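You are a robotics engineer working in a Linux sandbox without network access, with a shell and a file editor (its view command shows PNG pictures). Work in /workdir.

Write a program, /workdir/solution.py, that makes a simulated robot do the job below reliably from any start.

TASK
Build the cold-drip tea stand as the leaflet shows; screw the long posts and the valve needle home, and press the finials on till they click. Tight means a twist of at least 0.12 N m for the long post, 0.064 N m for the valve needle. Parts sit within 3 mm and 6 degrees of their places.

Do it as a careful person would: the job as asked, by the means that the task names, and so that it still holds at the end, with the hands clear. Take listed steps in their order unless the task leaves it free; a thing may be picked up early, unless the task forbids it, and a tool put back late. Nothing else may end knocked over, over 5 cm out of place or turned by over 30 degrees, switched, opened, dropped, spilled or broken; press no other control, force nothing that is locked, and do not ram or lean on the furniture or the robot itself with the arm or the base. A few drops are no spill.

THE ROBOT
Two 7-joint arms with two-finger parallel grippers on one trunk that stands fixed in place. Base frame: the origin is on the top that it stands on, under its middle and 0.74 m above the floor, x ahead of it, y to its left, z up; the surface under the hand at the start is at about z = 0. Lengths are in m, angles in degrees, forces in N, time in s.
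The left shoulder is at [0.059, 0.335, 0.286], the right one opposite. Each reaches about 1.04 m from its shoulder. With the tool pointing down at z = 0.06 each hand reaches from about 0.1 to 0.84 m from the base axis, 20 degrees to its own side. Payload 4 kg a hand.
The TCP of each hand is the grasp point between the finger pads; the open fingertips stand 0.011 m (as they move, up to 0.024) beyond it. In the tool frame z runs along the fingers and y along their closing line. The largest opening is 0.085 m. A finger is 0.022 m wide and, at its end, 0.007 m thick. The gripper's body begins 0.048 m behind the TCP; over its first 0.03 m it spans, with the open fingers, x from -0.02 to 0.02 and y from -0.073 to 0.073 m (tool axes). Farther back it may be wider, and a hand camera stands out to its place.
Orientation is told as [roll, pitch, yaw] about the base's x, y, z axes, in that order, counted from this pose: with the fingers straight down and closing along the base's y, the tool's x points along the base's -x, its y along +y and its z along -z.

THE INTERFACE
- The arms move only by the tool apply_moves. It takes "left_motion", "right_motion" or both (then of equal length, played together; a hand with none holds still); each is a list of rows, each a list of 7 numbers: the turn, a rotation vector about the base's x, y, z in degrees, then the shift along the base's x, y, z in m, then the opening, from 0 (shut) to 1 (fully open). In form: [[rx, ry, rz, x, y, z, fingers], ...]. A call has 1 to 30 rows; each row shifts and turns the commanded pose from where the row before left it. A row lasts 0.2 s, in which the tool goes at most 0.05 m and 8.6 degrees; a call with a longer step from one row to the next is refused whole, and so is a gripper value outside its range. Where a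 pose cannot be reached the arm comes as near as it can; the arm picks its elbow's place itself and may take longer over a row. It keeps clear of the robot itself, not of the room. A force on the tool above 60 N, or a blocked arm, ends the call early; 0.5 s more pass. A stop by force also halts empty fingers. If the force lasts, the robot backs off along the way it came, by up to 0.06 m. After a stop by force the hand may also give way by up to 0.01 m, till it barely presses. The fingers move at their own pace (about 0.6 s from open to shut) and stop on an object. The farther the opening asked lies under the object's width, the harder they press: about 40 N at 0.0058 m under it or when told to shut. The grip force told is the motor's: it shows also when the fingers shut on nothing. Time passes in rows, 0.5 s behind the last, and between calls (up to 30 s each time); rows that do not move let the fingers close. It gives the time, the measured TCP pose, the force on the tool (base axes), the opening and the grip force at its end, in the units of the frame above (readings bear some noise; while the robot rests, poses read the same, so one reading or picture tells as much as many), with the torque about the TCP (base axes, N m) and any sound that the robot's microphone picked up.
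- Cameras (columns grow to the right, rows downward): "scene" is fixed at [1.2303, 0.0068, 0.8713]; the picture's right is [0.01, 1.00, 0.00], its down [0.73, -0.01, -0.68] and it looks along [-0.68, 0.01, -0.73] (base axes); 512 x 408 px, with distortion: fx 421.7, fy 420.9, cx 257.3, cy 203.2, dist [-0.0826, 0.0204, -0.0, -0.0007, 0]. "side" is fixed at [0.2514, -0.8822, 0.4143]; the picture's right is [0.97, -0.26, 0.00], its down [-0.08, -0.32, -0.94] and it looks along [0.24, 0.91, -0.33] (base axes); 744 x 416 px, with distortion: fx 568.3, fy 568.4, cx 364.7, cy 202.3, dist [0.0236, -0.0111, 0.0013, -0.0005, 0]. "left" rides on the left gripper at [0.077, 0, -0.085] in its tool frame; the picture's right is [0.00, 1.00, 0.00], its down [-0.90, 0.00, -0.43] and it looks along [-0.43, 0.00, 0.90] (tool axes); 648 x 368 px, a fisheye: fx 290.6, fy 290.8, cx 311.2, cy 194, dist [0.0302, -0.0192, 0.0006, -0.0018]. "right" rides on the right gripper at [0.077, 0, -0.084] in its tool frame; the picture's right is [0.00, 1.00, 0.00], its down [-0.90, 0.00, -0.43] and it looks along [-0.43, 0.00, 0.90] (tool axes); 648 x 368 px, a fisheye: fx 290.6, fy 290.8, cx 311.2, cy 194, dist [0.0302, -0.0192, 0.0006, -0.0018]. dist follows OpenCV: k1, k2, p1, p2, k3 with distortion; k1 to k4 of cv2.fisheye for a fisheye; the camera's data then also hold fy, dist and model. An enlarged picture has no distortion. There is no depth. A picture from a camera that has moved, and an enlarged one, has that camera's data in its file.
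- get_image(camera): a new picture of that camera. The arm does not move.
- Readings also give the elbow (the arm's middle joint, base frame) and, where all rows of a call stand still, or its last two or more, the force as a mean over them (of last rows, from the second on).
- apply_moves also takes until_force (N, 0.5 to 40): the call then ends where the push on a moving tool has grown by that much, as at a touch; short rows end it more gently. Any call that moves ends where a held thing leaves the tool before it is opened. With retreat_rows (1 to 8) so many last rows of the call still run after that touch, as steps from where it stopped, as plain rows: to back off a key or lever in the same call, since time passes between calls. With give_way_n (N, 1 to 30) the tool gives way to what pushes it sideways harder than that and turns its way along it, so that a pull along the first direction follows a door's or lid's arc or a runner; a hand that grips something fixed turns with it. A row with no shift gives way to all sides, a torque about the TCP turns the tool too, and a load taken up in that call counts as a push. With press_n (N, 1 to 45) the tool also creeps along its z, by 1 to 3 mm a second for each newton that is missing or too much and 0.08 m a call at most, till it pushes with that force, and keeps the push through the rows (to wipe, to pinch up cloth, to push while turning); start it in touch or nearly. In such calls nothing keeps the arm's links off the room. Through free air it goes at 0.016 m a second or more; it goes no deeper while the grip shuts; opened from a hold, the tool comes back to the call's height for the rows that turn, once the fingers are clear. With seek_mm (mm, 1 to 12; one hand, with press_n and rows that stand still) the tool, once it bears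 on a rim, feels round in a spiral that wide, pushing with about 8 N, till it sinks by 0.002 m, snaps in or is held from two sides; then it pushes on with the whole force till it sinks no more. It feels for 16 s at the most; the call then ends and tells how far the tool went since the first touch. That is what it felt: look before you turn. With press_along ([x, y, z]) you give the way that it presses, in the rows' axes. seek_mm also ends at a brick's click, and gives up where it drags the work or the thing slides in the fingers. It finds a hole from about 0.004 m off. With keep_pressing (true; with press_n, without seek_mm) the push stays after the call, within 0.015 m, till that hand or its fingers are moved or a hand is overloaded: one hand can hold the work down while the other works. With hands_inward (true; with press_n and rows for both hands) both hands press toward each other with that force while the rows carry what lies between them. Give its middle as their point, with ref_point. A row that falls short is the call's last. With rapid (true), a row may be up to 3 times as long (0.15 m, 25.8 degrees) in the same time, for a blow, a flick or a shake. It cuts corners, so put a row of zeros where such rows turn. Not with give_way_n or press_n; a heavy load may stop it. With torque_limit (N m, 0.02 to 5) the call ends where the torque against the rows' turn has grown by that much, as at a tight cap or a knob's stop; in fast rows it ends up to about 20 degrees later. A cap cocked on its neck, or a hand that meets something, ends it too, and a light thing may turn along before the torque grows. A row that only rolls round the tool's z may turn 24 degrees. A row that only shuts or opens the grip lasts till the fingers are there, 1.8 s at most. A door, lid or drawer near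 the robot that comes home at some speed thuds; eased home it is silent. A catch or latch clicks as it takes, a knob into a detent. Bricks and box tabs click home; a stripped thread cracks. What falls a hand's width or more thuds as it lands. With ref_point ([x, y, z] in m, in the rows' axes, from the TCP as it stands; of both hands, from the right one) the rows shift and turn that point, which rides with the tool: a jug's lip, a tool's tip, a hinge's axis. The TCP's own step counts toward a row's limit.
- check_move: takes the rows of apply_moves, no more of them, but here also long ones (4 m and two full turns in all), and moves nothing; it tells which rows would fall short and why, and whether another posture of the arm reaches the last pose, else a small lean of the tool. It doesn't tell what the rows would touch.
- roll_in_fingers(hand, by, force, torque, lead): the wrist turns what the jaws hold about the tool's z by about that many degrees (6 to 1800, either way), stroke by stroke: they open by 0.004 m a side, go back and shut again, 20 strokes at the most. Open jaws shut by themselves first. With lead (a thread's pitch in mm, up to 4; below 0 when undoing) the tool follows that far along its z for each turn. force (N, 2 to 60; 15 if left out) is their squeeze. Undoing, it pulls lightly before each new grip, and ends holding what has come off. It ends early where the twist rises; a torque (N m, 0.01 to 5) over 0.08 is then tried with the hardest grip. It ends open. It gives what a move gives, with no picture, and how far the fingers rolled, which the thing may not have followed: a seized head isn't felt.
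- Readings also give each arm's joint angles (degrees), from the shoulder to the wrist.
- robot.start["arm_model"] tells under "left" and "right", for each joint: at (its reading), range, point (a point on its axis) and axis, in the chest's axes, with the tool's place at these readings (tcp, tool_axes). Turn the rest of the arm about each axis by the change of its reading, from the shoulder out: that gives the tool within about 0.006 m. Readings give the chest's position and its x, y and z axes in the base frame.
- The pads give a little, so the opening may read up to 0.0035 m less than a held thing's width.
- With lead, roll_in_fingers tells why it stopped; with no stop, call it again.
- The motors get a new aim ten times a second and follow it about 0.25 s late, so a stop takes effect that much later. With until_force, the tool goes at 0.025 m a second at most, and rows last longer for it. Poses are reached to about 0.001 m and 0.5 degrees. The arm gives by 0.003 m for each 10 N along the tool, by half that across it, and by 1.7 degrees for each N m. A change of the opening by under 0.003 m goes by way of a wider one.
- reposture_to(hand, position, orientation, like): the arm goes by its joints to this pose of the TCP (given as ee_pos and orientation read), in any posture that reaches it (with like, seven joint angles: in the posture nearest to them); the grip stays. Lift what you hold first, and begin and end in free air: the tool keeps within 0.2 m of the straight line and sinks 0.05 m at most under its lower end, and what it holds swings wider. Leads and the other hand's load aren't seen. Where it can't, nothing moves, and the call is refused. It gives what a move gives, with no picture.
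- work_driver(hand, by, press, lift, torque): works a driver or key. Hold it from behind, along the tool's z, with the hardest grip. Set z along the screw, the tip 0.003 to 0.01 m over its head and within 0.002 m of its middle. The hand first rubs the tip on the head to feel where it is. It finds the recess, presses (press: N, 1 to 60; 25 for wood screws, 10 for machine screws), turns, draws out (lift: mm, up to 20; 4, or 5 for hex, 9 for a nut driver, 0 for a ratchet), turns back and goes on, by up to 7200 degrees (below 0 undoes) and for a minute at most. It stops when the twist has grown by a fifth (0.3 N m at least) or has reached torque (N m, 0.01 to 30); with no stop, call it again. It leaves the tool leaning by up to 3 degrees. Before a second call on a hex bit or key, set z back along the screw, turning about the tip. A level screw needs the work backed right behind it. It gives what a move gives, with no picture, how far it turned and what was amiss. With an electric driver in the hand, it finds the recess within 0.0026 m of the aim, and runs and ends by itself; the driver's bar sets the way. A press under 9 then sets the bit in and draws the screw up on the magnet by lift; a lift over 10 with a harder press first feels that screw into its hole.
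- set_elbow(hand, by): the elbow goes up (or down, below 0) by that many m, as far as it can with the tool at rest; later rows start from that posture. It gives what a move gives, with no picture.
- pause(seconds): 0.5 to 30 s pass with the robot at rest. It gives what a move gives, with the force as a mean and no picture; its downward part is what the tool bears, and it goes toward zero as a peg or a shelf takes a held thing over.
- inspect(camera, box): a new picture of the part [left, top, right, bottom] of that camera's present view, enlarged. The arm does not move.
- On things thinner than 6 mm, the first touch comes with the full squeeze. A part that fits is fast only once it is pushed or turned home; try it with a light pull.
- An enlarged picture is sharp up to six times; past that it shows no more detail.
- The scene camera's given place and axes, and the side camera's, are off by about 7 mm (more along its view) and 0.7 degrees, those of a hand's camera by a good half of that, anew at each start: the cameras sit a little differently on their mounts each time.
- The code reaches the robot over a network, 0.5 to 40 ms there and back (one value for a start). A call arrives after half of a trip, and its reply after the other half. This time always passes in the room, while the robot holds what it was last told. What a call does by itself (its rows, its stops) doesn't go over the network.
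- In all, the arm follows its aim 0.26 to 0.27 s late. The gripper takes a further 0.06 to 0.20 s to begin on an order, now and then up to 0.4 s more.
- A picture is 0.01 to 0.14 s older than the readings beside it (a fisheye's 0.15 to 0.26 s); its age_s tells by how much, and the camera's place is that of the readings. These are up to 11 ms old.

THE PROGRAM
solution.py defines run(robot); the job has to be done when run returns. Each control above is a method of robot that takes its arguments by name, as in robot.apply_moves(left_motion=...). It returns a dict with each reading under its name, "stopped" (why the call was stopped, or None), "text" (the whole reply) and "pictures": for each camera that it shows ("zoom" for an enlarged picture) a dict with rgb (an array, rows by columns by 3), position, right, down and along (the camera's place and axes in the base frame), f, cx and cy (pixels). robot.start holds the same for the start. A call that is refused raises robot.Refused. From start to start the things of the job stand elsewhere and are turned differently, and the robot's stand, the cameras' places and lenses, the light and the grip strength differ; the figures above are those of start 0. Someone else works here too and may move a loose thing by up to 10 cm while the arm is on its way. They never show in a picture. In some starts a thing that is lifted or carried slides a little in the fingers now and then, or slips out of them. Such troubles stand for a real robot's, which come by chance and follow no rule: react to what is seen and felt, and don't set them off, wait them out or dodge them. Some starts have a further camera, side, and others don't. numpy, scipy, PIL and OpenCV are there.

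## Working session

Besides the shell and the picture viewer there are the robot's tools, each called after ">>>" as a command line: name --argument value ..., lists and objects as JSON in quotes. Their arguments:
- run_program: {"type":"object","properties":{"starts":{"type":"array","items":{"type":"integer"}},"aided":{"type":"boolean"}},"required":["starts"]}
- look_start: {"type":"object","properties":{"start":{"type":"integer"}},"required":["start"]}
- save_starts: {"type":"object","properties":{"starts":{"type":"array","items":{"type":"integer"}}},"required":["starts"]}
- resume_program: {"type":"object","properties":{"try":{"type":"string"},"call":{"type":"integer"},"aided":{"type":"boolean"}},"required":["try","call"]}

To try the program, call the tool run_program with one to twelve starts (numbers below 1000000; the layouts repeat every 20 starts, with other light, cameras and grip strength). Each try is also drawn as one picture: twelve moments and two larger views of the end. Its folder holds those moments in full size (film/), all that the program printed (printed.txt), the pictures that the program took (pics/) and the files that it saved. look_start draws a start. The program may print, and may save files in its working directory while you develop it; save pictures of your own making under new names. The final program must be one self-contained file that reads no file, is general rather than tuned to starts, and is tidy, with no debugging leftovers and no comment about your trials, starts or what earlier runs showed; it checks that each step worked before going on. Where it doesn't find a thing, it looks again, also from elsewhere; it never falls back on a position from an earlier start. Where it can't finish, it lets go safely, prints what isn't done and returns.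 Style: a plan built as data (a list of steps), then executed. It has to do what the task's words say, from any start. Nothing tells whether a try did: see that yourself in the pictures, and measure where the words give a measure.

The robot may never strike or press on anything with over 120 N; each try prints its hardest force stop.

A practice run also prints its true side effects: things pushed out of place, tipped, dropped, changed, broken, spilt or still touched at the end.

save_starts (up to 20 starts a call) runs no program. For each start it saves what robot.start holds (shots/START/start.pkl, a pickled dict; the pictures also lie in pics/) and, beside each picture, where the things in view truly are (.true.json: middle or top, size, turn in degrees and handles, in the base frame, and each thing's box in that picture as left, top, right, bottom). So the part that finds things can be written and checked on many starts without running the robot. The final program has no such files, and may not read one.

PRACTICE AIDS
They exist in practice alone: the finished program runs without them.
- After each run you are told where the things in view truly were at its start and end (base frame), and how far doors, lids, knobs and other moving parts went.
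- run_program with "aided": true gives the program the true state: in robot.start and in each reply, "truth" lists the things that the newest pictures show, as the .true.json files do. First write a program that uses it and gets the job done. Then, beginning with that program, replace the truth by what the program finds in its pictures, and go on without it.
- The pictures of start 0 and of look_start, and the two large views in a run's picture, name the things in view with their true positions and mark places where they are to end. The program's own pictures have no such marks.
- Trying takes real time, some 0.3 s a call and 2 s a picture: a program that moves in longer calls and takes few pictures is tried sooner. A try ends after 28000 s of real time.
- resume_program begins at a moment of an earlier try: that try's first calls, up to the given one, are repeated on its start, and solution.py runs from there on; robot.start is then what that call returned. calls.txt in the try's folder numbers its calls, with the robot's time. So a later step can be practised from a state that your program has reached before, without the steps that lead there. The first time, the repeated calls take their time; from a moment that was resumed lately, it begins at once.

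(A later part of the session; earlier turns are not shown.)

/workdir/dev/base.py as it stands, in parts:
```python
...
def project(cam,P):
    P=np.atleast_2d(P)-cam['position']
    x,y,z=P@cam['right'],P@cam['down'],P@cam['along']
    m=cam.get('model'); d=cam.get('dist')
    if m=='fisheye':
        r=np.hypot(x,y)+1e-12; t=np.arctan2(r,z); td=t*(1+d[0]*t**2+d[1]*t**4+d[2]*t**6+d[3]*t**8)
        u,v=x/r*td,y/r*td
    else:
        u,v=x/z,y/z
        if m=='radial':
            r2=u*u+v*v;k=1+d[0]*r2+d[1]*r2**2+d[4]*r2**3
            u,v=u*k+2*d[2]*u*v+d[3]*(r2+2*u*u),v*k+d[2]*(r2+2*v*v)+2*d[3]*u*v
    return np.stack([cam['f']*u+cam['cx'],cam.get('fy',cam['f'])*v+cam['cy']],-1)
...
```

View /workdir/pics/a.png

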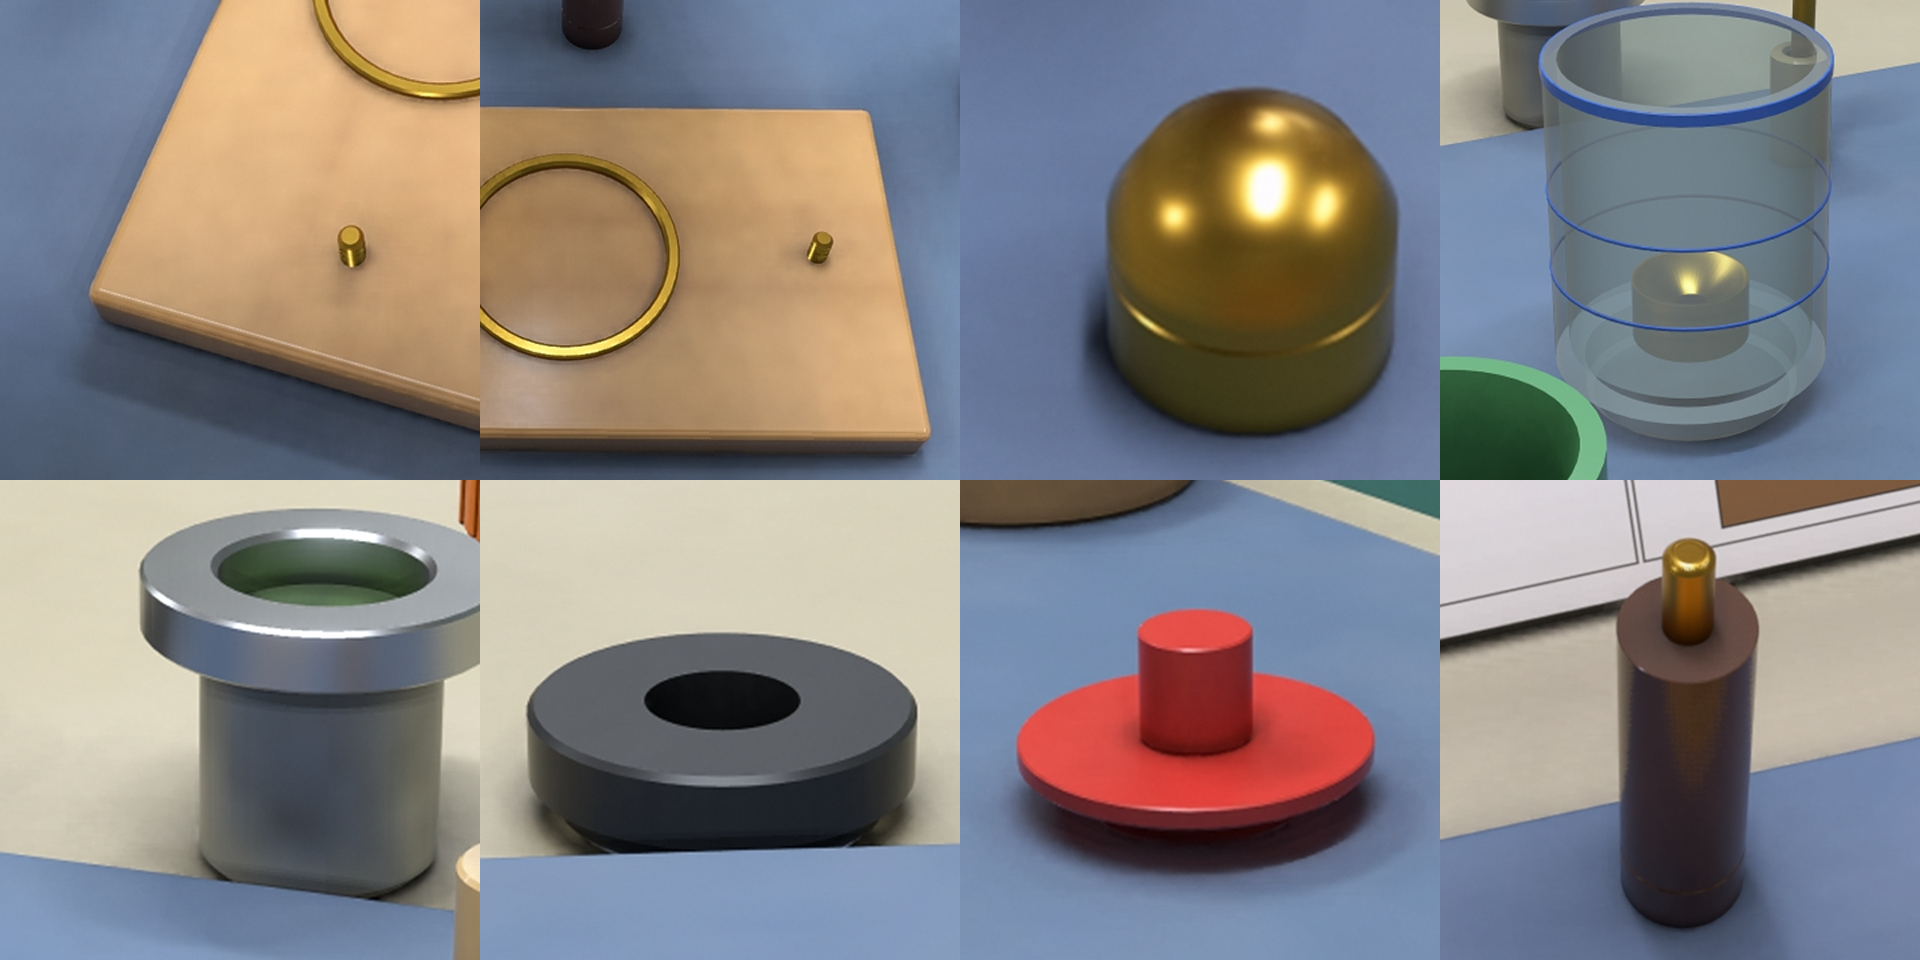

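```bash
cd /workdir
mkdir -p src; cat > src/m0_head.py <<'E'
"""Builds the cold-drip tea stand with two arms, guided by the hand cameras and by touch."""
import itertools
from dataclasses import dataclass, field

import cv2
import numpy as np
from scipy.spatial.transform import Rotation

MM = 0.001
UP = np.array([0.0, 0.0, 1.0])
HANDS = ("left", "right")


# ---------------------------------------------------------------- poses

def pose(rotation=None, position=(0, 0, 0)):
    """A 4 x 4 pose."""
    out = np.eye(4)
    if rotation is not None:
        out[:3, :3] = rotation
    out[:3, 3] = position
    return out


def shift(x=0.0, y=0.0, z=0.0):
    return pose(None, (x, y, z))


def turn(axis, degrees):
    """A turn about an axis, given as 'x', 'y', 'z' or as a vector."""
    axis = np.eye(3)["xyz".index(axis)] if isinstance(axis, str) else unit(axis)
    return pose(cv2.Rodrigues(axis * np.radians(degrees))[0])


def inverse(p):
    return pose(p[:3, :3].T, -p[:3, :3].T @ p[:3, 3])


def apply(p, points):
    return np.asarray(points) @ p[:3, :3].T + p[:3, 3]


def unit(v):
    v = np.asarray(v, float)
    return v / (np.linalg.norm(v, axis=-1, keepdims=True) + 1e-12)


def moved(p, offset):
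    """The pose shifted along the base's axes."""
    return pose(p[:3, :3], p[:3, 3] + offset)


def nudged(p, step):
    """The pose shifted by step[:3] and turned in place by step[3:] (base axes, radians)."""
    return pose(cv2.Rodrigues(np.array(step[3:], float))[0] @ p[:3, :3], p[:3, 3] + step[:3])


def turn_between(a, b):
    """The rotation vector (base axes, degrees) that takes the axes of a to those of b."""
    return Rotation.from_matrix(b[:3, :3] @ a[:3, :3].T).as_rotvec(degrees=True)


def angle(a, b):
    return float(np.degrees(np.arccos(np.clip(unit(a) @ unit(b), -1, 1))))


def distance(a, b):
    return float(np.linalg.norm(a[:3, 3] - b[:3, 3]))


def heading(p):
    """Where the pose's x axis points, in degrees about the vertical."""
    return float(np.degrees(np.arctan2(p[1, 0], p[0, 0])))


def standing(position, yaw=0.0):
    return moved(turn("z", yaw), position)


E
cat > src/m1_shapes.py <<'E'
# ---------------------------------------------------------------- shapes

class Solid:
    """A profile of (radius, height) in mm, swept round an axis or, with core, round a rectangle."""

    CELL = 0.25 * MM
    BORDER = 4 * MM

    def __init__(self, profile, at=(0, 0), core=(0, 0), hole=False, glass=False):
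        self.profile = np.array(profile, float) * MM
        self.at = np.array([*at, 0.0]) * MM
        self.core = np.array(core, float) * MM
        self.hole, self.glass = hole, glass
        self.origin = np.array([0.0, self.profile[:, 1].min() - self.BORDER])
        extent = self.profile.max(0) + self.BORDER - self.origin
        mask = np.zeros(np.ceil(extent[::-1] / self.CELL).astype(int), np.uint8)
        cv2.fillPoly(mask, [np.round((self.profile - self.origin) / self.CELL).astype(np.int32)], 1)
        self.field = self.CELL * (cv2.distanceTransform(1 - mask, cv2.DIST_L2, 5)
                                  - cv2.distanceTransform(mask, cv2.DIST_L2, 5))

    def gap(self, points):
        """The signed distance of points from the surface."""
        p = points - self.at
        r = np.hypot(np.maximum(np.abs(p[..., 0]) - self.core[0], 0),
                     np.maximum(np.abs(p[..., 1]) - self.core[1], 0)) / self.CELL
        z = (p[..., 2] - self.origin[1]) / self.CELL
        col = np.minimum(r, self.field.shape[1] - 1)
        row = np.clip(z, 0, self.field.shape[0] - 1)
        near = self.field[(row + 0.5).astype(int), (col + 0.5).astype(int)]
        return near + self.CELL * np.hypot(r - col, z - row)

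    def outline(self, radius):
        """Points on the swept-round line, with their outward directions."""
        if not self.core.any():
            count = int(np.clip(radius / MM * 2.5, 12, 64))
            a = np.arange(count) * 2 * np.pi / count
            return np.zeros((count, 3)), np.stack([np.cos(a), np.sin(a), 0 * a], 1)
        centres, outs = [], []
        for axis, side in itertools.product((0, 1), (-1, 1)):
            span = self.core[1 - axis] - 2 * MM
            for along in np.linspace(-span, span, int(span / MM / 2.5) + 2):
                centres.append(np.insert([along, 0.0], axis, side * self.core[axis]))
                outs.append(np.eye(3)[axis] * side)
        return np.array(centres), np.array(outs)

    def edges(self):
        """Rows of point, direction and the normals of the two faces that meet there."""
        ends = np.roll(self.profile, -1, 0)
        normals = unit(ends - self.profile)[:, ::-1] * [1, -1]
        rows = []

        def lift(out, v):
            return out * v[0] + UP * v[1]

        for k, (corner, end) in enumerate(zip(self.profile, ends)):
            before, after = normals[k - 1], normals[k]
            if self.hole:
                if not corner[0]:
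                    continue
                before, after = (np.array([0, 1.0 if corner[1] > MM else -1.0]), np.array([-1.0, 0]))
            if corner[0] > 0:
                centre, out = self.outline(corner[0])
                rows.append([centre + lift(out, corner), np.cross(UP, out),
                             lift(out, before), lift(out, after)])
            if self.hole or self.core.any() or min(corner[0], end[0]) == 0 or after[0] < 0.2:
                continue
            a = np.arange(48) * np.pi / 24
            out, left, right = (np.stack([np.cos(a + d), np.sin(a + d), 0 * a], 1)
                                for d in (0, -np.pi / 48, np.pi / 48))
            count = int(np.ceil(np.linalg.norm(end - corner) / (2.5 * MM)))
            for s in (np.arange(count) + 0.5) / count:
                rows.append([lift(out, corner + s * (end - corner)), lift(out, unit(end - corner)),
                             lift(left, after), lift(right, after)])
        rows = np.concatenate([np.stack(row, 1) for row in rows])
        rows[:, 0] += self.at
        return rows


class Shape:
    """A part made of solids; its origin is the middle of its foot and its z points up."""

    def __init__(self, *solids):
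        self.solids = solids
        rows = [s.edges() for s in solids]
        self.owner = np.concatenate([np.full(len(r), k) for k, r in enumerate(rows)])
        self.point, self.tangent, self.normal_a, self.normal_b = np.concatenate(rows).swapaxes(0, 1)
        self.crease = np.sum(self.normal_a * self.normal_b, 1) < 0.5
        self.height = self.point[:, 2].max()
        self.radius = np.hypot(*self.point[:, :2].T).max()
        self.middle = UP * self.height / 2
        self.reach = np.linalg.norm(self.point - self.middle, axis=1).max()

    def gap(self, points, opaque=False):
        """The signed distance of points (in the part's frame) from the part."""
        out = np.full(points.shape[:-1], np.inf)
        for solid in self.solids:
            if solid.hole:
                out = np.maximum(out, -solid.gap(points))
            elif not (opaque and solid.glass):
                out = np.minimum(out, solid.gap(points))
        return out

    def blocks(self, points, eye):
        """Which of the points (in the part's frame) the part hides from the eye."""
        ray = unit(eye - points)
        to_middle = self.middle - points
        along = np.sum(ray * to_middle, 1)
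        half = np.sqrt(np.maximum(self.reach ** 2 - np.sum(to_middle ** 2, 1) + along ** 2, 0))
        depth = np.maximum(along - half, 0.8 * MM)
        hidden = np.zeros(len(points), bool)
        live = np.flatnonzero(depth < along + half)
        for _ in range(40):
            if not len(live):
                break
            gap = self.gap(points[live] + ray[live] * depth[live, None], opaque=True)
            hidden[live] = gap < -0.6 * MM
            depth[live] += np.maximum(gap, MM)
            live = live[~hidden[live] & (depth[live] < (along + half)[live])]
        return hidden

    def visible_edges(self, eye):
        """The indices of the edge points that show from the eye (in the part's frame)."""
        ray = eye - self.point
        front_a = np.sum(ray * self.normal_a, 1) > 0
        front_b = np.sum(ray * self.normal_b, 1) > 0
        index = np.flatnonzero((front_a != front_b) | (front_a & self.crease))
        return index[~self.blocks(self.point[index], eye)]


def rod(radius, low, high, bevel=0.0):
    """The profile of a cylinder whose upper rim may be bevelled."""
    rim = [(radius, high - bevel), (radius - bevel, high)] if bevel else [(radius, high)]
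    return [(0, low), (radius, low), *rim, (0, high)]


E
cat > src/m2_parts.py <<'E'
SHAPES = {
    "plinth": Shape(Solid([(0, 0), (1, 0), (2, 1), (2, 15), (1, 16), (0, 16)], core=(98, 53)),
                    Solid([(31, 16), (34, 16), (34, 19), (31, 19)]),
                    Solid(rod(3, 16, 27, 0.8), at=(75, 0)), Solid(rod(3, 16, 27, 0.8), at=(-75, 0))),
    "shelf": Shape(Solid(rod(1, 0, 10), core=(94, 28)), Solid(rod(22.5, 0, 10), hole=True),
                   Solid(rod(5, 0, 10), at=(75, 0), hole=True), Solid(rod(5, 0, 10), at=(-75, 0), hole=True)),
    "long post": Shape(Solid([(0, 0), (11, 0), (11, 100), (4, 100), (4, 119), (3, 120), (0, 120)])),
    "short post": Shape(Solid([(0, 0), (11, 0), (11, 70), (4, 70), (4, 86), (3, 87), (0, 87)])),
    "coaster": Shape(Solid(rod(29, 0, 12))),
    "beaker": Shape(Solid([(0, 0), (27, 0), (27, 64), (24, 64), (24, 4), (0, 4)])),
    "dripper": Shape(Solid([(0, 0), (21, 0), (21, 22), (27, 22), (27, 50), (23, 50), (23, 26), (0, 26)])),
    "strainer": Shape(Solid([(0, 0), (16, 0), (18, 2), (18, 36), (26, 36), (26, 45), (15.5, 45), (15.5, 35), (0, 35)])),
    "spreader": Shape(Solid([(0, 0), (13, 0), (13, 6), (22, 6), (22, 9), (7, 9), (7, 23), (0, 23)])),
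    "finial": Shape(Solid([(0, 0), (11, 0), (11, 13), (9, 17), (5, 20), (0, 20)])),
    "tank": Shape(Solid([(0, 0), (21, 0), (21, 8), (28, 8), (28, 75), (25, 75), (25, 11), (0, 11)], glass=True),
                  Solid(rod(11, 11, 25))),
    "lid": Shape(Solid([(11, 0), (23, 0), (23, 6), (28, 6), (28, 15.5), (27, 16.5), (11, 16.5)])),
    "needle": Shape(Solid([(0, 0), (3, 0), (3, 65), (9, 65), (9, 83), (7, 85), (0, 85)])),
}


E
cat > src/m3_vision.py <<'E'
# ---------------------------------------------------------------- pictures

class View:
    """A picture with its camera; mount corrects the camera's given pose."""

    def __init__(self, picture, mount=None):
        self.picture = picture
        self.given = pose(np.stack([picture[k] for k in ("right", "down", "along")], 1), picture["position"])
        self.given[:3, :3] = Rotation.from_matrix(self.given[:3, :3]).as_matrix()
        self.mount = np.eye(4) if mount is None else mount
        self.image = cv2.GaussianBlur(picture["rgb"].astype(np.float32), (0, 0), 0.8)
        self.size = np.array(self.image.shape[1::-1])

    @property
    def pose(self):
        return self.given @ self.mount

    @property
    def eye(self):
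        return self.pose[:3, 3]

    def project(self, points, camera=None):
        """Where points of the base frame lie in the picture."""
        p = apply(inverse(self.pose if camera is None else camera), points)
        return self.to_pixels(p)

    def to_pixels(self, p):
        c = self.picture
        if c.get("model") == "fisheye":
            r = np.hypot(p[..., 0], p[..., 1]) + 1e-12
            t = np.arctan2(r, p[..., 2])
            uv = p[..., :2] * (t * np.polyval([*c["dist"][::-1], 1], t * t) / r)[..., None]
        else:
            uv = p[..., :2] / np.maximum(p[..., 2:], 1e-3)
        return uv * [c["f"], c.get("fy", c["f"])] + [c["cx"], c["cy"]]

    def holds(self, uv, margin=3):
        return np.all((uv > margin) & (uv < self.size - 1 - margin), -1)

    def sample(self, image, uv):
        uv = uv.astype(np.float32)
        return cv2.remap(image, uv[..., 0], uv[..., 1], cv2.INTER_LINEAR, borderMode=cv2.BORDER_REPLICATE)


@dataclass
class Matches:
    """Edge points of a shape (in its own frame) and the picture's edges found for them."""
    view: View
    index: np.ndarray
    point: np.ndarray
    target: np.ndarray
    across: np.ndarray
    strength: np.ndarray
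    metres: np.ndarray

    def errors(self, place, camera=None):
        uv = self.view.project(apply(place, self.point), camera)
        return np.sum((uv - self.target) * self.across, 1) * self.metres


def edge_points(view, shape, place, screens=()):
    """The shape's edge points that the view shows: index, pixel, direction across, metres a pixel."""
    index = shape.visible_edges(apply(inverse(place), view.eye))
    points = apply(place, shape.point[index])
    uv = view.project(points)
    along = view.project(points + shape.tangent[index] @ place[:3, :3].T * 1e-4) - uv
    metres = (points - view.eye) @ view.pose[:3, 2] / view.picture["f"]
    keep = view.holds(uv) & (metres > 0) & (np.linalg.norm(along, axis=1) * metres > 0.25e-4)
    for other, other_place in screens:
        back = inverse(other_place)
        keep[keep] = ~other.blocks(apply(back, points[keep]), apply(back, view.eye))
    return index[keep], uv[keep], unit(along[keep])[:, ::-1] * [1, -1], metres[keep]


def match_edges(view, shape, place, spread, screens=()):
    """Looks across each edge of the shape, about spread metres far, for an edge in the picture."""
    index, uv, across, metres = edge_points(view, shape, place, screens)
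    if not len(index):
        return Matches(view, index, shape.point[index], uv, across, metres, metres)
    sigma = max(spread / np.median(metres), 1.0)
    step = max(0.5, sigma / 12)
    offsets = np.arange(-int(2.5 * sigma / step) - 3, int(2.5 * sigma / step) + 4) * step
    line = uv[:, None] + across[:, None] * offsets[:, None]
    aside = (across[:, ::-1] * [1, -1])[:, None] * 1.5
    colours = sum(view.sample(view.image, line + k * aside) for k in (-1, 0, 1)) / 3
    slope = np.linalg.norm(colours[:, 2:] - colours[:, :-2], axis=2) / (2 * step)
    slope /= 40 + colours[:, 1:-1].mean(2)
    peak = (slope[:, 1:-1] > slope[:, :-2]) & (slope[:, 1:-1] >= slope[:, 2:])
    merit = peak * np.minimum(slope[:, 1:-1], 0.15) * np.exp(-0.5 * (offsets[2:-2] / sigma) ** 2)
    best, row = merit.argmax(1) + 1, np.arange(len(index))
    a, b, c = slope[row, best - 1], slope[row, best], slope[row, best + 1]
    offset = offsets[best + 1] + step * np.clip(0.5 * (a - c) / (a - 2 * b + c - 1e-9), -0.5, 0.5)
    strength = np.clip((b - 0.01) / 0.04, 0, 1) * (merit.max(1) > 0)
    return Matches(view, index, shape.point[index], uv + across * offset[:, None], across, strength, metres)


def robust_step(errors, strength, count, spread, prior=None):
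    """One Gauss-Newton step; errors(step) and prior(step) give residuals, the latter in sigmas."""
    probes = np.eye(count) * 1e-5
    now = errors(np.zeros(count))
    slopes = np.stack([errors(p) - now for p in probes], 1) / 1e-5
    weight = strength / (1 + (now / (0.6 * spread)) ** 2) ** 2 / (2 * spread) ** 2
    normal, pull = slopes.T @ (slopes * weight[:, None]), slopes.T @ (weight * now)
    if prior:
        off = prior(np.zeros(count))
        bend = np.stack([prior(p) - off for p in probes], 1) / 1e-5
        normal, pull = normal + bend.T @ bend, pull + bend.T @ off
    return -np.linalg.solve(normal + np.eye(count) * 1e2, pull)


E
cat > dev/lib.py <<'E'
import pickle,glob,json,sys,os
for f in sorted(glob.glob('/workdir/src/m*.py')): exec(compile(open(f).read(),f,'exec'))
np.set_printoptions(precision=4,suppress=True,linewidth=170)
def draw(view,items,scale=1):
    im=cv2.resize(view.picture['rgb'][:,:,::-1],None,fx=scale,fy=scale,interpolation=cv2.INTER_CUBIC).copy()
    for shape,place in items:
        idx,uv,ac,m=edge_points(view,shape,place)
        for p in uv: cv2.circle(im,tuple(np.round(((p+.5)*scale-.5)*16).astype(int)),12,(255,0,255),-1,cv2.LINE_AA,4)
    return im
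def grid(ims,cols,w,out):
    ims=[cv2.resize(i,(w,int(i.shape[0]*w/i.shape[1])),interpolation=cv2.INTER_AREA) for i in ims]
    h=max(i.shape[0] for i in ims)
    ims=[np.vstack([i,np.zeros((h-i.shape[0],w,3),np.uint8)]) for i in ims]
    while len(ims)%cols: ims.append(ims[0]*0)
    cv2.imwrite(out,np.vstack([np.hstack(ims[k:k+cols]) for k in range(0,len(ims),cols)]))
E
cat > dev/cal1.py <<'E'
exec(open('/workdir/dev/lib.py').read())
log=pickle.load(open('runs/007_start0/log.pkl','rb'))
sh=SHAPES['plinth']
def calib(views,place,freez,spreads=(6,5,4,3,2,1.5,1,.7,.5,.4,.3,.3),pr=True):
    mount=np.eye(4)
    for sp in spreads:
        for v in views: v.mount=mount
        ms=[match_edges(v,sh,place,sp*MM) for v in views]
        for it in range(2):
            def st(x): return nudged(place,[x[0],x[1],x[9]*freez,0,0,x[2]]), nudged(mount,x[3:9])
            def err(x):
                p,m=st(x); return np.concatenate([k.errors(p,k.view.given@m) for k in ms])
            x=robust_step(err,np.concatenate([k.strength for k in ms]),10,sp*MM)
            place,mount=st(x)
    for v in views: v.mount=mount
    if pr: print('plinth',place[:3,3]*1000,round(heading(place),3),'mount',mount[:3,3]*1000,turn_between(np.eye(4),mount),'med err',np.median(np.abs(err(x*0)))*1000)
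    return place,mount
mounts={}
for h in HANDS:
    views=[View(z) for z in log if z['tag']=='plinth' and z['hand']==h]
    calib(views,standing([0.484,0.053,0.01],45),1)
    place,mounts[h]=calib(views,standing([0.484,0.053,0.01],45),0)
    for v in views:
        p=place
        for sp in (1,.5,.3,.3):
            m=match_edges(v,sh,p,sp*MM)
            x=robust_step(lambda x:m.errors(nudged(p,[x[0],x[1],x[3],0,0,x[2]])),m.strength,4,sp*MM); p=nudged(p,[x[0],x[1],x[3],0,0,x[2]])
        print('   ',(p[:3,3]-place[:3,3])*1000,round(heading(p)-heading(place),3),np.median(np.abs(m.errors(p)))*1000)
pickle.dump(mounts,open('dev/mounts0.pkl','wb'))
grid([draw(views[k],[(sh,place)],1.5) for k in (1,7)],2,972,'pics/a.png')
E
time python3 dev/cal1.py
```

```text
plinth [483.8778  52.0947  10.886 ] 44.46 mount [-1.1712 -2.0945 -3.7754] [ 0.0143 -0.1222  0.1553] med err 0.17209575622963635
plinth [483.9071  52.1627  10.    ] 44.784 mount [-1.2707 -1.8362 -2.9469] [ 0.1021 -0.0638 -0.1619] med err 0.18731320966286405
    [-0.1262 -0.0521  0.4255] 0.042 0.11597515494082963
    [0.061  0.0241 0.0527] -0.0 0.15120196132956007
    [ 0.0107 -0.168   0.2919] -0.061 0.14191220254161913
    [-0.072  -0.2342 -0.1352] -0.001 0.15615753361330673
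    [-0.0969  0.2208  0.0583] -0.013 0.1538394369924433
    [-0.1305  0.1617  0.1133] -0.054 0.12603590394018474
    [ 0.0563 -0.1167  0.2438] -0.027 0.14338851200353142
    [ 0.0016  0.11   -0.2877] -0.043 0.1087684265743842
    [ 0.1742  0.305  -0.6031] -0.014 0.1573487290660089
    [-0.259  -0.0896 -0.0929] -0.031 0.1440111090523848
plinth [483.5589  52.8261   9.9186] 44.506 mount [1.3767 1.729  6.4629] [ 0.1296  0.2801 -0.0363] med err 0.19762735655229324
plinth [483.5588  52.8301  10.    ] 44.506 mount [1.3609 1.6993 6.3695] [ 0.1201  0.2823 -0.034 ] med err 0.19666553431408748
    [ 0.0493  0.0248 -0.0504] -0.007 0.12778693828434093
    [-0.0868  0.1824 -0.2205] -0.021 0.11039425473707344
    [-0.076  0.076  0.186] -0.038 0.1994212895342007
    [-0.0127 -0.0655  0.0489] -0.002 0.15395247439748186
    [-0.1811 -0.1696 -0.6781] -0.046 0.13913188360446616
    [ 0.1069 -0.1618 -0.5357] -0.032 0.12551129999150876
    [-0.1026  0.0207 -0.2767] 0.006 0.1298160555713927
    [ 0.0644 -0.1835 -0.057 ] 0.04 0.17646077498083176
    [ 0.2485 -0.1244  0.0534] -0.05 0.14165491292195967
real	0m3.823s
user	0m3.429s
sys	0m0.335s
```

View /workdir/pics/a.png

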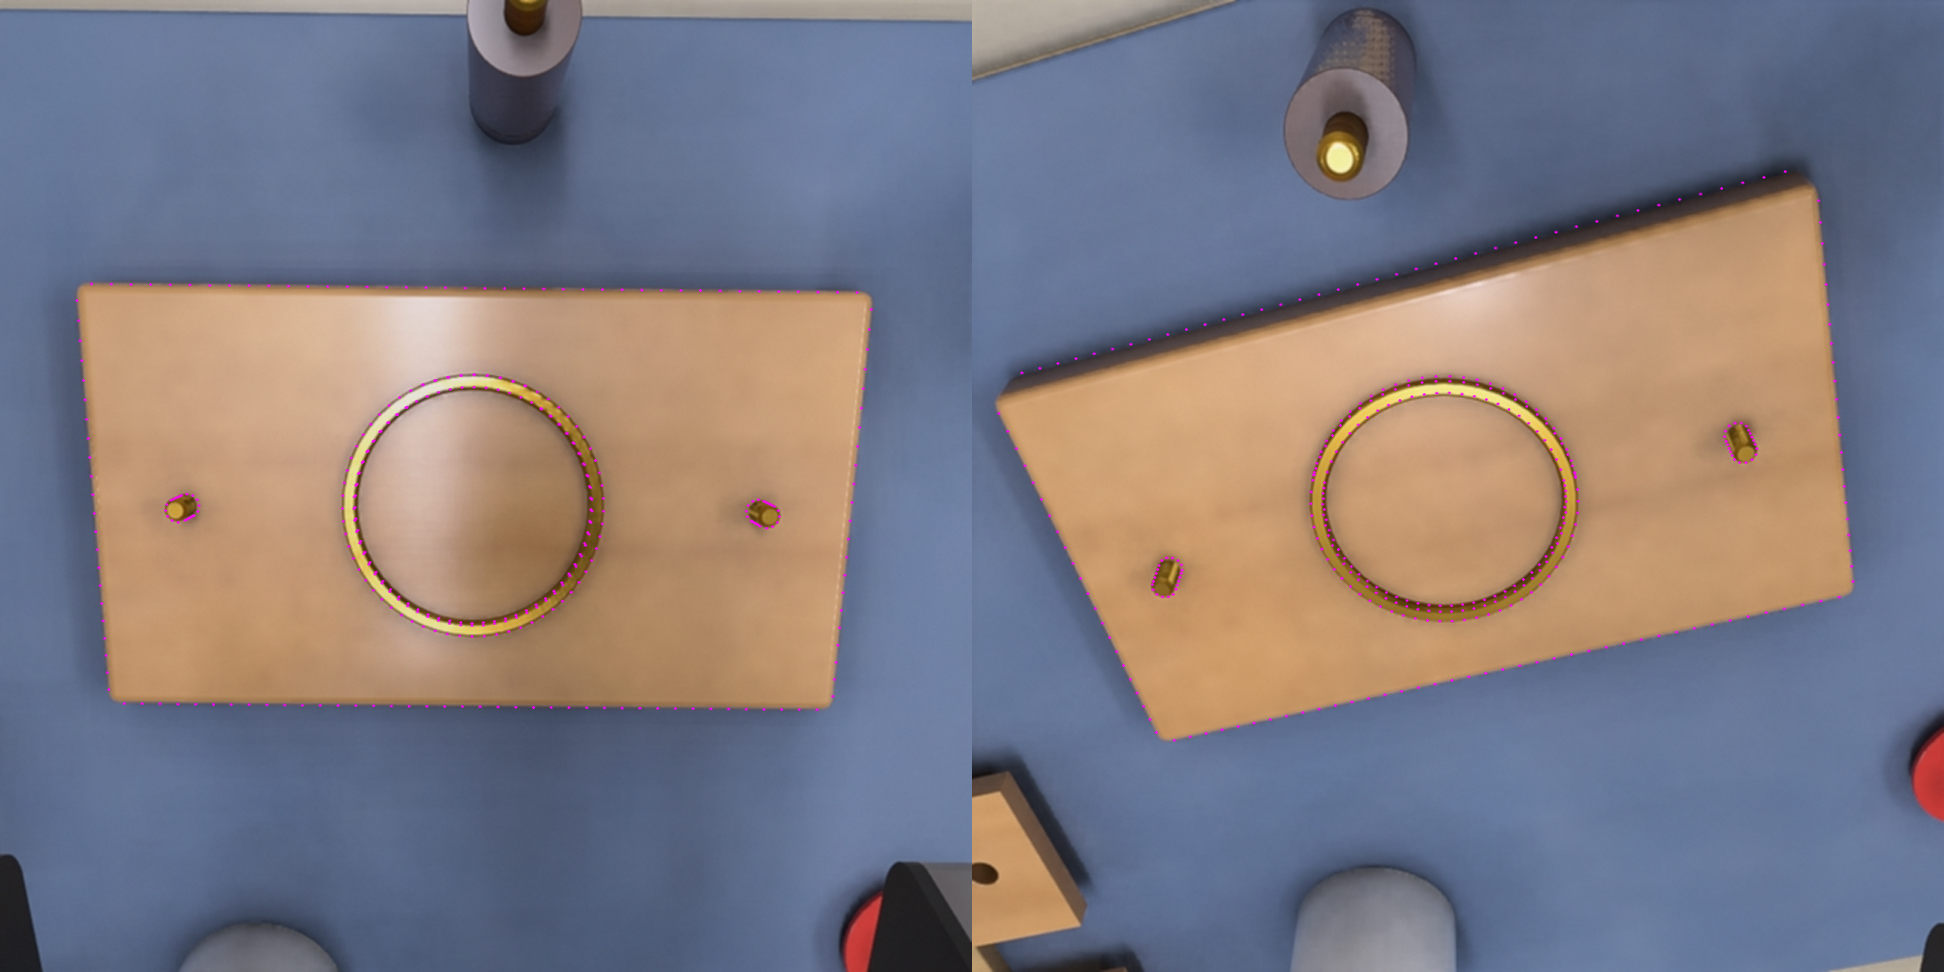

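```bash
cd /workdir; cat > dev/meas.py <<'E'
exec(open('/workdir/dev/lib.py').read())
log=pickle.load(open('runs/007_start0/log.pkl','rb'))
mounts=pickle.load(open('dev/mounts0.pkl','rb'))
init={'tank':('tank',[0.658,0.209,0.01],0),'needle':('needle',[0.775,0.222,0.013],0),'strainer':('strainer',[0.795,0.308,0],0),'lid':('lid',[0.724,0.386,0],0),'spreader':('spreader',[0.673,0.055,0.01],0),'dripper':('dripper',[0.555,0.209,0.01],0),'coaster':('coaster',[0.803,0.095,0.01],0),'beaker':('beaker',[0.549,-0.103,0.01],0),'shelf':('shelf',[0.371,-0.18,0.02],45),'long':('long post',[0.251,-0.081,0.01],0),'finial':('finial',[0.256,-0.181,0.01],0),'short':('short post',[0.419,0.131,0.01],0),'plinth':('plinth',[0.484,0.053,0.01],45)}
ims=[]
for tag,(name,p,yaw) in init.items():
    if len(sys.argv)>1 and tag not in sys.argv[1:]: continue
    sh=SHAPES[name]; place=standing(p,yaw)
    views=[View(z,mounts[z['hand']]) for z in log if z['tag']==tag and (tag!='plinth' or z['hand']=='left')]
    fr=1 if name=='needle' else 0; fy=1 if name in('shelf','plinth') else 0
    for sp in ((6,6,5,4,3) if fr else ())+(2,2,1.5,1,1,.7,.7,.5):
        ms=[match_edges(v,sh,place,sp*MM) for v in views]
        f=lambda x:nudged(place,[x[0],x[1],x[2]*fr,x[3]*fr,x[4]*fr,x[5]*fy])
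        place=f(robust_step(lambda x:np.concatenate([m.errors(f(x)) for m in ms]),np.concatenate([m.strength for m in ms]),6,sp*MM))
    print(name,place[:3,3]*1000,round(angle(place[:3,2],UP),2),round(heading(place),2))
    ms=[match_edges(v,sh,place,1.2*MM) for v in views]
    rel=sh.point-np.array([s.at for s in sh.solids])[sh.owner]; core=np.array([s.core for s in sh.solids])[sh.owner]
    q=np.sign(rel[:,:2])*np.maximum(np.abs(rel[:,:2])-core,0); r=np.hypot(*q.T); out=np.c_[unit(q),0*r]
    ring=np.abs(sh.tangent[:,2])<1e-6
    key=[(o,round(a*1000,1),round(z*1000,1) if g else -1) for o,a,z,g in zip(sh.owner,r,sh.point[:,2],ring)]
    s=''
    for k in sorted(set(key)):
        sel=np.array([j==k for j in key]); d=np.zeros(2)
        W=np.concatenate([m.strength*sel[m.index] for m in ms])
        if W.sum()<6: continue
        def err(x):
            o=[]
            for m in ms:
                uv=m.view.project(apply(place,m.point+out[m.index]*(d[0]+x[0])+UP*(d[1]+x[1])))
                o.append(np.sum((uv-m.target)*m.across,1)*m.metres)
            return np.concatenate(o)
        for sp in (2,1.5,1,.7,.5,.4): d=d+robust_step(err,W,2,sp*MM,prior=lambda x:(d+x)/(3*MM))
        s+=f" [{k[0]}:{k[1]},{k[2]}]->({k[1]+d[0]*1000:.1f},{k[2]+d[1]*1000 if k[2]>=0 else -1:.1f})n{W.sum():.0f}"
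    print('   ',s)
    for v in (views[1],views[2]):
        uv=v.project(apply(place,sh.point)); c=(uv.min(0)+uv.max(0))/2; h=(uv.max(0)-uv.min(0)).max()*.6
        im=draw(v,[(sh,place)],2); im=cv2.getRectSubPix(im,(int(4*h),int(4*h)),tuple(c*2)); ims.append(im[::-1,::-1])
grid(ims,int(np.ceil(np.sqrt(len(ims)*1.5))),int(1950/np.ceil(np.sqrt(len(ims)*1.5))),'pics/a.png')
E
python3 dev/meas.py | sed 's/np.float64//g'; python3 dev/meas.py tank needle strainer lid spreader finial >/dev/null
```

```text
tank [657.879  208.6881  10.    ] 0.0 0.0
     [0:21.0,-1]->(20.7,-1.0)n10 [0:21.0,0.0]->(21.0,0.3)n65 [0:21.0,8.0]->(21.6,8.7)n65 [0:25.0,11.0]->(25.2,12.0)n160 [0:25.0,75.0]->(25.1,75.3)n184 [0:28.0,-1]->(28.2,-1.0)n107 [0:28.0,8.0]->(28.3,9.2)n81 [0:28.0,75.0]->(28.1,74.9)n192 [1:11.0,-1]->(12.0,-1.0)n24 [1:11.0,11.0]->(11.1,11.9)n38 [1:11.0,25.0]->(11.5,25.9)n75
needle [774.1577 221.8607  14.9196] 3.29 -0.01
     [0:3.0,-1]->(3.3,-1.0)n112 [0:3.0,0.0]->(2.8,-0.4)n7 [0:7.0,85.0]->(6.9,84.9)n11 [0:9.0,-1]->(9.0,-1.0)n48 [0:9.0,65.0]->(9.2,65.7)n33 [0:9.0,83.0]->(9.1,82.4)n19
strainer [795.0748 308.1167   0.    ] 0.0 0.0
     [0:15.5,35.0]->(15.4,35.7)n44 [0:15.5,45.0]->(15.9,45.1)n114 [0:16.0,0.0]->(15.8,0.2)n12 [0:18.0,-1]->(17.6,-1.0)n28 [0:18.0,2.0]->(18.0,1.9)n43 [0:26.0,-1]->(25.9,-1.0)n24 [0:26.0,36.0]->(26.2,36.5)n87 [0:26.0,45.0]->(25.8,45.0)n192
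lid [724.348  385.3781   0.    ] 0.0 0.0
     [0:11.0,0.0]->(11.8,0.6)n21 [0:11.0,16.5]->(11.1,16.8)n80 [0:23.0,0.0]->(23.3,0.1)n30 [0:27.0,16.5]->(26.7,16.9)n35 [0:28.0,-1]->(28.0,-1.0)n24 [0:28.0,6.0]->(28.2,6.2)n85 [0:28.0,15.5]->(28.1,15.7)n72
spreader [673.0809  54.3804  10.    ] 0.0 0.0
     [0:7.0,-1]->(6.9,-1.0)n36 [0:7.0,9.0]->(7.0,9.3)n30 [0:7.0,23.0]->(6.9,23.0)n50 [0:13.0,0.0]->(12.6,0.4)n13 [0:22.0,-1]->(22.0,-1.0)n12 [0:22.0,6.0]->(21.9,6.6)n75 [0:22.0,9.0]->(22.1,9.0)n159
dripper [555.2027 208.0959  10.    ] 0.0 0.0
     [0:21.0,-1]->(21.8,-1.0)n15 [0:21.0,0.0]->(21.7,-0.0)n50 [0:23.0,26.0]->(23.2,26.0)n14 [0:23.0,50.0]->(23.0,50.3)n171 [0:27.0,-1]->(27.0,-1.0)n48 [0:27.0,22.0]->(27.1,24.1)n83 [0:27.0,50.0]->(27.2,50.2)n192
coaster [803.0549  93.9348  10.    ] 0.0 0.0
     [0:29.0,-1]->(29.0,-1.0)n30 [0:29.0,0.0]->(28.9,0.3)n89 [0:29.0,12.0]->(29.2,11.8)n192
beaker [ 547.9943 -103.5256   10.    ] 0.0 0.0
     [0:24.0,4.0]->(24.2,4.9)n68 [0:24.0,64.0]->(24.0,63.7)n180 [0:27.0,-1]->(27.1,-1.0)n104 [0:27.0,0.0]->(26.7,-0.1)n59 [0:27.0,64.0]->(27.2,63.8)n192
shelf [ 370.6195 -180.1717   20.    ] 0.0 44.52
     [0:1.0,0.0]->(0.9,-0.6)n126 [0:1.0,10.0]->(1.2,10.2)n300 [1:22.5,0.0]->(23.1,0.1)n107 [1:22.5,10.0]->(22.9,10.1)n168 [2:5.0,0.0]->(4.8,-0.2)n18 [2:5.0,10.0]->(4.5,10.4)n36 [3:5.0,0.0]->(5.1,0.2)n14 [3:5.0,10.0]->(4.5,10.7)n36
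long post [250.1149 -81.5046  10.    ] 0.0 0.0
     [0:4.0,-1]->(4.1,-1.0)n32 [0:4.0,100.0]->(3.9,100.5)n23 [0:4.0,119.0]->(4.0,119.2)n15 [0:11.0,-1]->(10.9,-1.0)n160 [0:11.0,0.0]->(10.7,0.4)n37 [0:11.0,100.0]->(11.1,100.3)n75
finial [ 255.0905 -181.2902   10.    ] 0.0 0.0
     [0:9.0,17.0]->(9.1,17.3)n11 [0:11.0,-1]->(11.0,-1.0)n24 [0:11.0,0.0]->(10.8,0.2)n37 [0:11.0,13.0]->(10.9,13.4)n30
short post [418.5213 130.7741  10.    ] 0.0 0.0
     [0:4.0,-1]->(3.9,-1.0)n28 [0:4.0,70.0]->(3.9,70.4)n22 [0:4.0,86.0]->(3.7,86.4)n16 [0:11.0,-1]->(10.9,-1.0)n116 [0:11.0,0.0]->(11.1,0.7)n37 [0:11.0,70.0]->(11.0,70.2)n75
plinth [483.8867  52.1684  10.    ] 0.0 44.76
     [0:2.0,1.0]->(2.1,2.1)n182 [0:2.0,15.0]->(1.9,14.9)n1058 [1:31.0,16.0]->(31.3,15.3)n453 [1:31.0,19.0]->(31.0,19.2)n640 [1:34.0,-1]->(34.2,-1.0)n20 [1:34.0,16.0]->(34.2,17.1)n175 [1:34.0,19.0]->(34.1,19.3)n640 [2:3.0,-1]->(2.8,-1.0)n68 [2:3.0,16.0]->(2.7,16.7)n58 [2:3.0,26.2]->(3.0,26.3)n61 [3:3.0,-1]->(2.9,-1.0)n70 [3:3.0,16.0]->(2.7,16.8)n57 [3:3.0,26.2]->(3.0,26.0)n63
```

View /workdir/pics/a.png

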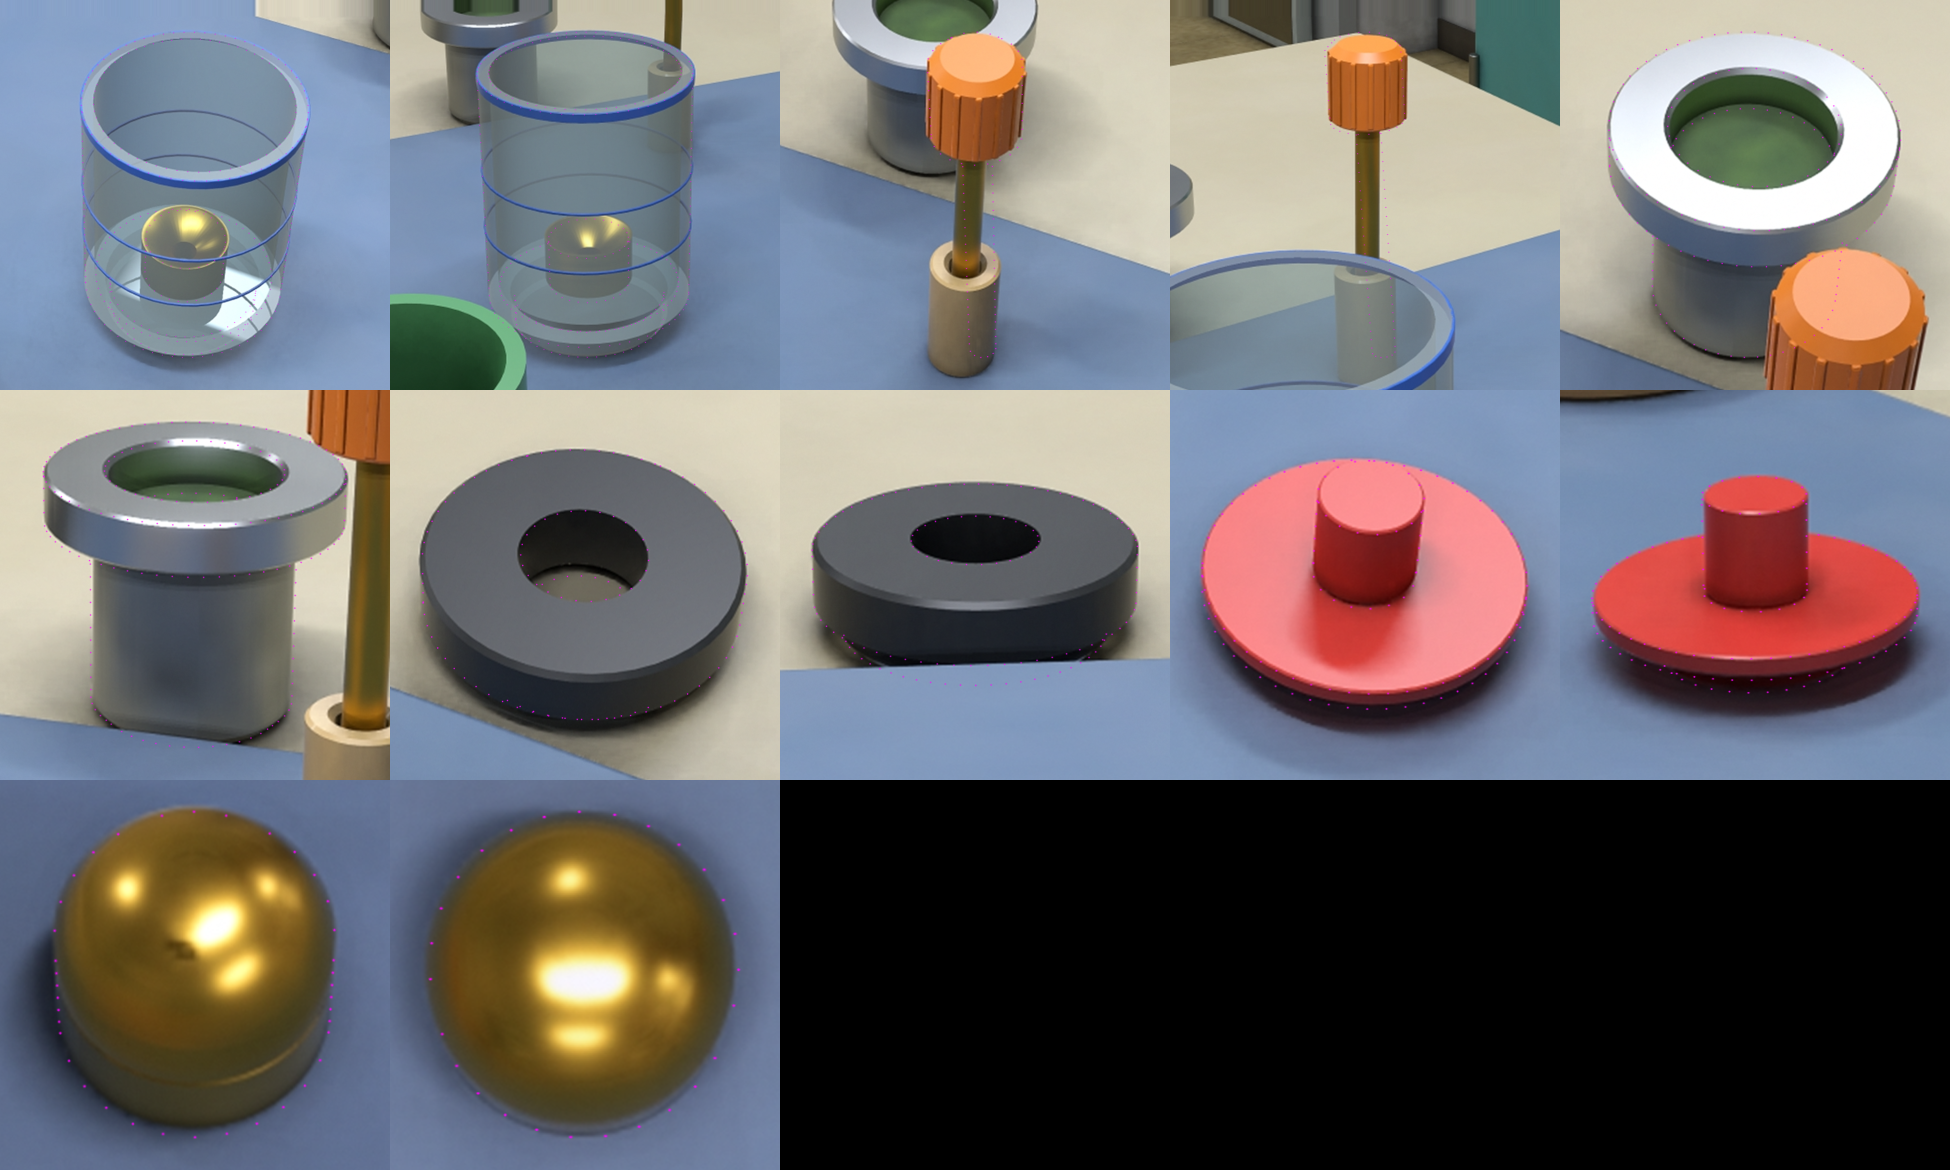

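```bash
cd /workdir; cat > dev/base2.py <<'E'
import pickle,time,os
LOG=open('log.txt','w')
def say(*a): print(*a,file=LOG,flush=True)
DOWN=pose(np.diag([-1.,1,-1]))
def tool(p,yaw=0,pitch=0): return moved(turn('z',yaw)@turn('y',pitch)@DOWN,p)
def tipz(w): return 0.011+np.sqrt(0.05715**2-(w/2-0.005)**2)-0.0431
STD=('clock','left_','right_','chest ',"left joints","right joints")
class B:
    def __init__(s,robot):
        s.r=robot; s.last=robot.start; s.g={h:min(1.,s.last[h+'_grip_width']/0.085) for h in HANDS}; s.pics=[]
    def T(s,h):
        return moved(pose(Rotation.from_euler('xyz',s.last[h+'_orientation'],degrees=True).as_matrix())@DOWN,s.last[h+'_ee_pos'])
    def note(s,h,r,tag=''):
        s.last=r; l=r
        extra=[x for x in r['text'].split('\n') if not x.startswith(STD)]
        say(s.r._n,tag,h[0],'t',l['clock'],l[h+'_ee_pos'],l[h+'_orientation'],'F',l[h+'_force'],'T',l[h+'_torque'],'w',l[h+'_grip_width'],l[h+'_gripper_force'],'q7',l[h+'_joint angles'][6],r['stopped'] or '',extra or '')
        return r
    def rows(s,h,rows,tag='',**kw):
        return s.note(h,s.r.apply_moves(**{h+'_motion':[[float(x) for x in r] for r in rows]},**kw),tag)
    def go(s,h,T,g=None,step=0.045,rstep=8,tag='go',**kw):
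        if g is not None: s.g[h]=g
        A=s.T(h); d=T[:3,3]-A[:3,3]; w=turn_between(A,T)
        n=int(max(1,np.ceil(np.linalg.norm(d)/step),np.ceil(np.linalg.norm(w)/rstep)))
        rows=[[*(w/n),*(d/n),s.g[h]]]*n
        for i in range(0,n,30):
            if s.rows(h,rows[i:i+30],tag,**kw)['stopped']: break
        return s.last
    def by(s,h,x=0,y=0,z=0,**kw): return s.go(h,moved(s.T(h),[x,y,z]),**kw)
    def grip(s,h,w):
        s.g[h]=float(np.clip(w/0.085,0,1)); return s.rows(h,[[0,0,0,0,0,0,s.g[h]]]*2,'grip')
    def still(s,h,n=2,tag='still',**kw): return s.rows(h,[[0,0,0,0,0,0,s.g[h]]]*n,tag,**kw)
    def zoom(s,c,box,tag=''):
        z=s.r.inspect(camera=c,box=[float(x) for x in box])['pictures']['zoom']; l=s.last
        s.pics.append(dict(z,tag=tag,hand=c,tool={h:s.T(h) for h in HANDS},width={h:l[h+'_grip_width'] for h in HANDS})); pickle.dump(s.pics,open('log.pkl','wb')); return z
    def at(s,c,P,rad,tag=''):
        c0=s.r.start['pictures'][c]; v=View(c0); cam=v.pose
        if c in HANDS:
            st=s.r.start; T0=moved(pose(Rotation.from_euler('xyz',st[c+'_orientation'],degrees=True).as_matrix())@DOWN,st[c+'_ee_pos']); cam=s.T(c)@inverse(T0)@cam
        u,w=v.project(np.array(P),cam); H,W=c0['rgb'].shape[:2]
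        half=np.clip(c0['f']*rad/np.linalg.norm(cam[:3,3]-P),20,H/2-1); u=np.clip(u,half,W-half); w=np.clip(w,half,H-half)
        return s.zoom(c,[u-half,w-half,u+half,w+half],tag)
    def truth(s,name):
        r=s.r.get_image(camera='scene'); say('  truth',[(t['name'],t['centre'],t['yaw'],t['tilt']) for t in r.get('truth',[]) if t['name'].split()[-1] in name])
E
cat > dev/e2.py <<'E'
def run(robot):
    b=B(robot); h='right'; say(os.uname(),os.getcwd(),os.cpu_count())
    b.go('left',tool([0.45,0.45,0.35],60))
    PL=standing([0.48356,0.05283,0.01],44.5)
    for k,(xy,sx) in enumerate((([0.2501,-0.0815],75),([0.2007,-0.1311],-75))):
        b.go(h,tool([*xy,0.2],-45),g=0.5); b.go(h,tool([*xy,0.14],-45)); b.go(h,tool([*xy,0.092],-45),step=0.02)
        b.grip(h,0); b.by(h,z=0.02,step=0.01); b.by(h,z=0.12)
        if k==0: b.zoom(h,[130,0,498,368],'long')
        S=apply(PL,[sx*MM,0,0.027])
        b.go(h,tool([*S[:2],0.23],-45)); b.go(h,tool(S+[0,0,0.082+0.006],-45)); b.go(h,tool(S+[0,0,0.082+0.006],-45))
        b.at(h,S,0.04,'over stud')
        b.by(h,z=-0.02,step=0.002,until_force=5,tag='touch')
        b.at('side',S,0.04,'touch')
        b.still(h,2,'seek',press_n=10,seek_mm=3)
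        for i in range(3):
            r=b.note(h,robot.roll_in_fingers(hand=h,by=720,lead=1,torque=0.2 if k else 0.15),'roll'); b.truth('post plinth')
            if 'twist' in r['text']: break
        b.at('side',S,0.04,'screwed')
        b.g[h]=0.5; b.grip(h,0.04); b.by(h,z=0.1)
    b.truth('post plinth')
E
cat src/m0_head.py src/m1_shapes.py src/m2_parts.py src/m3_vision.py dev/base2.py dev/e2.py > solution.py
```

```text
(no output)
```

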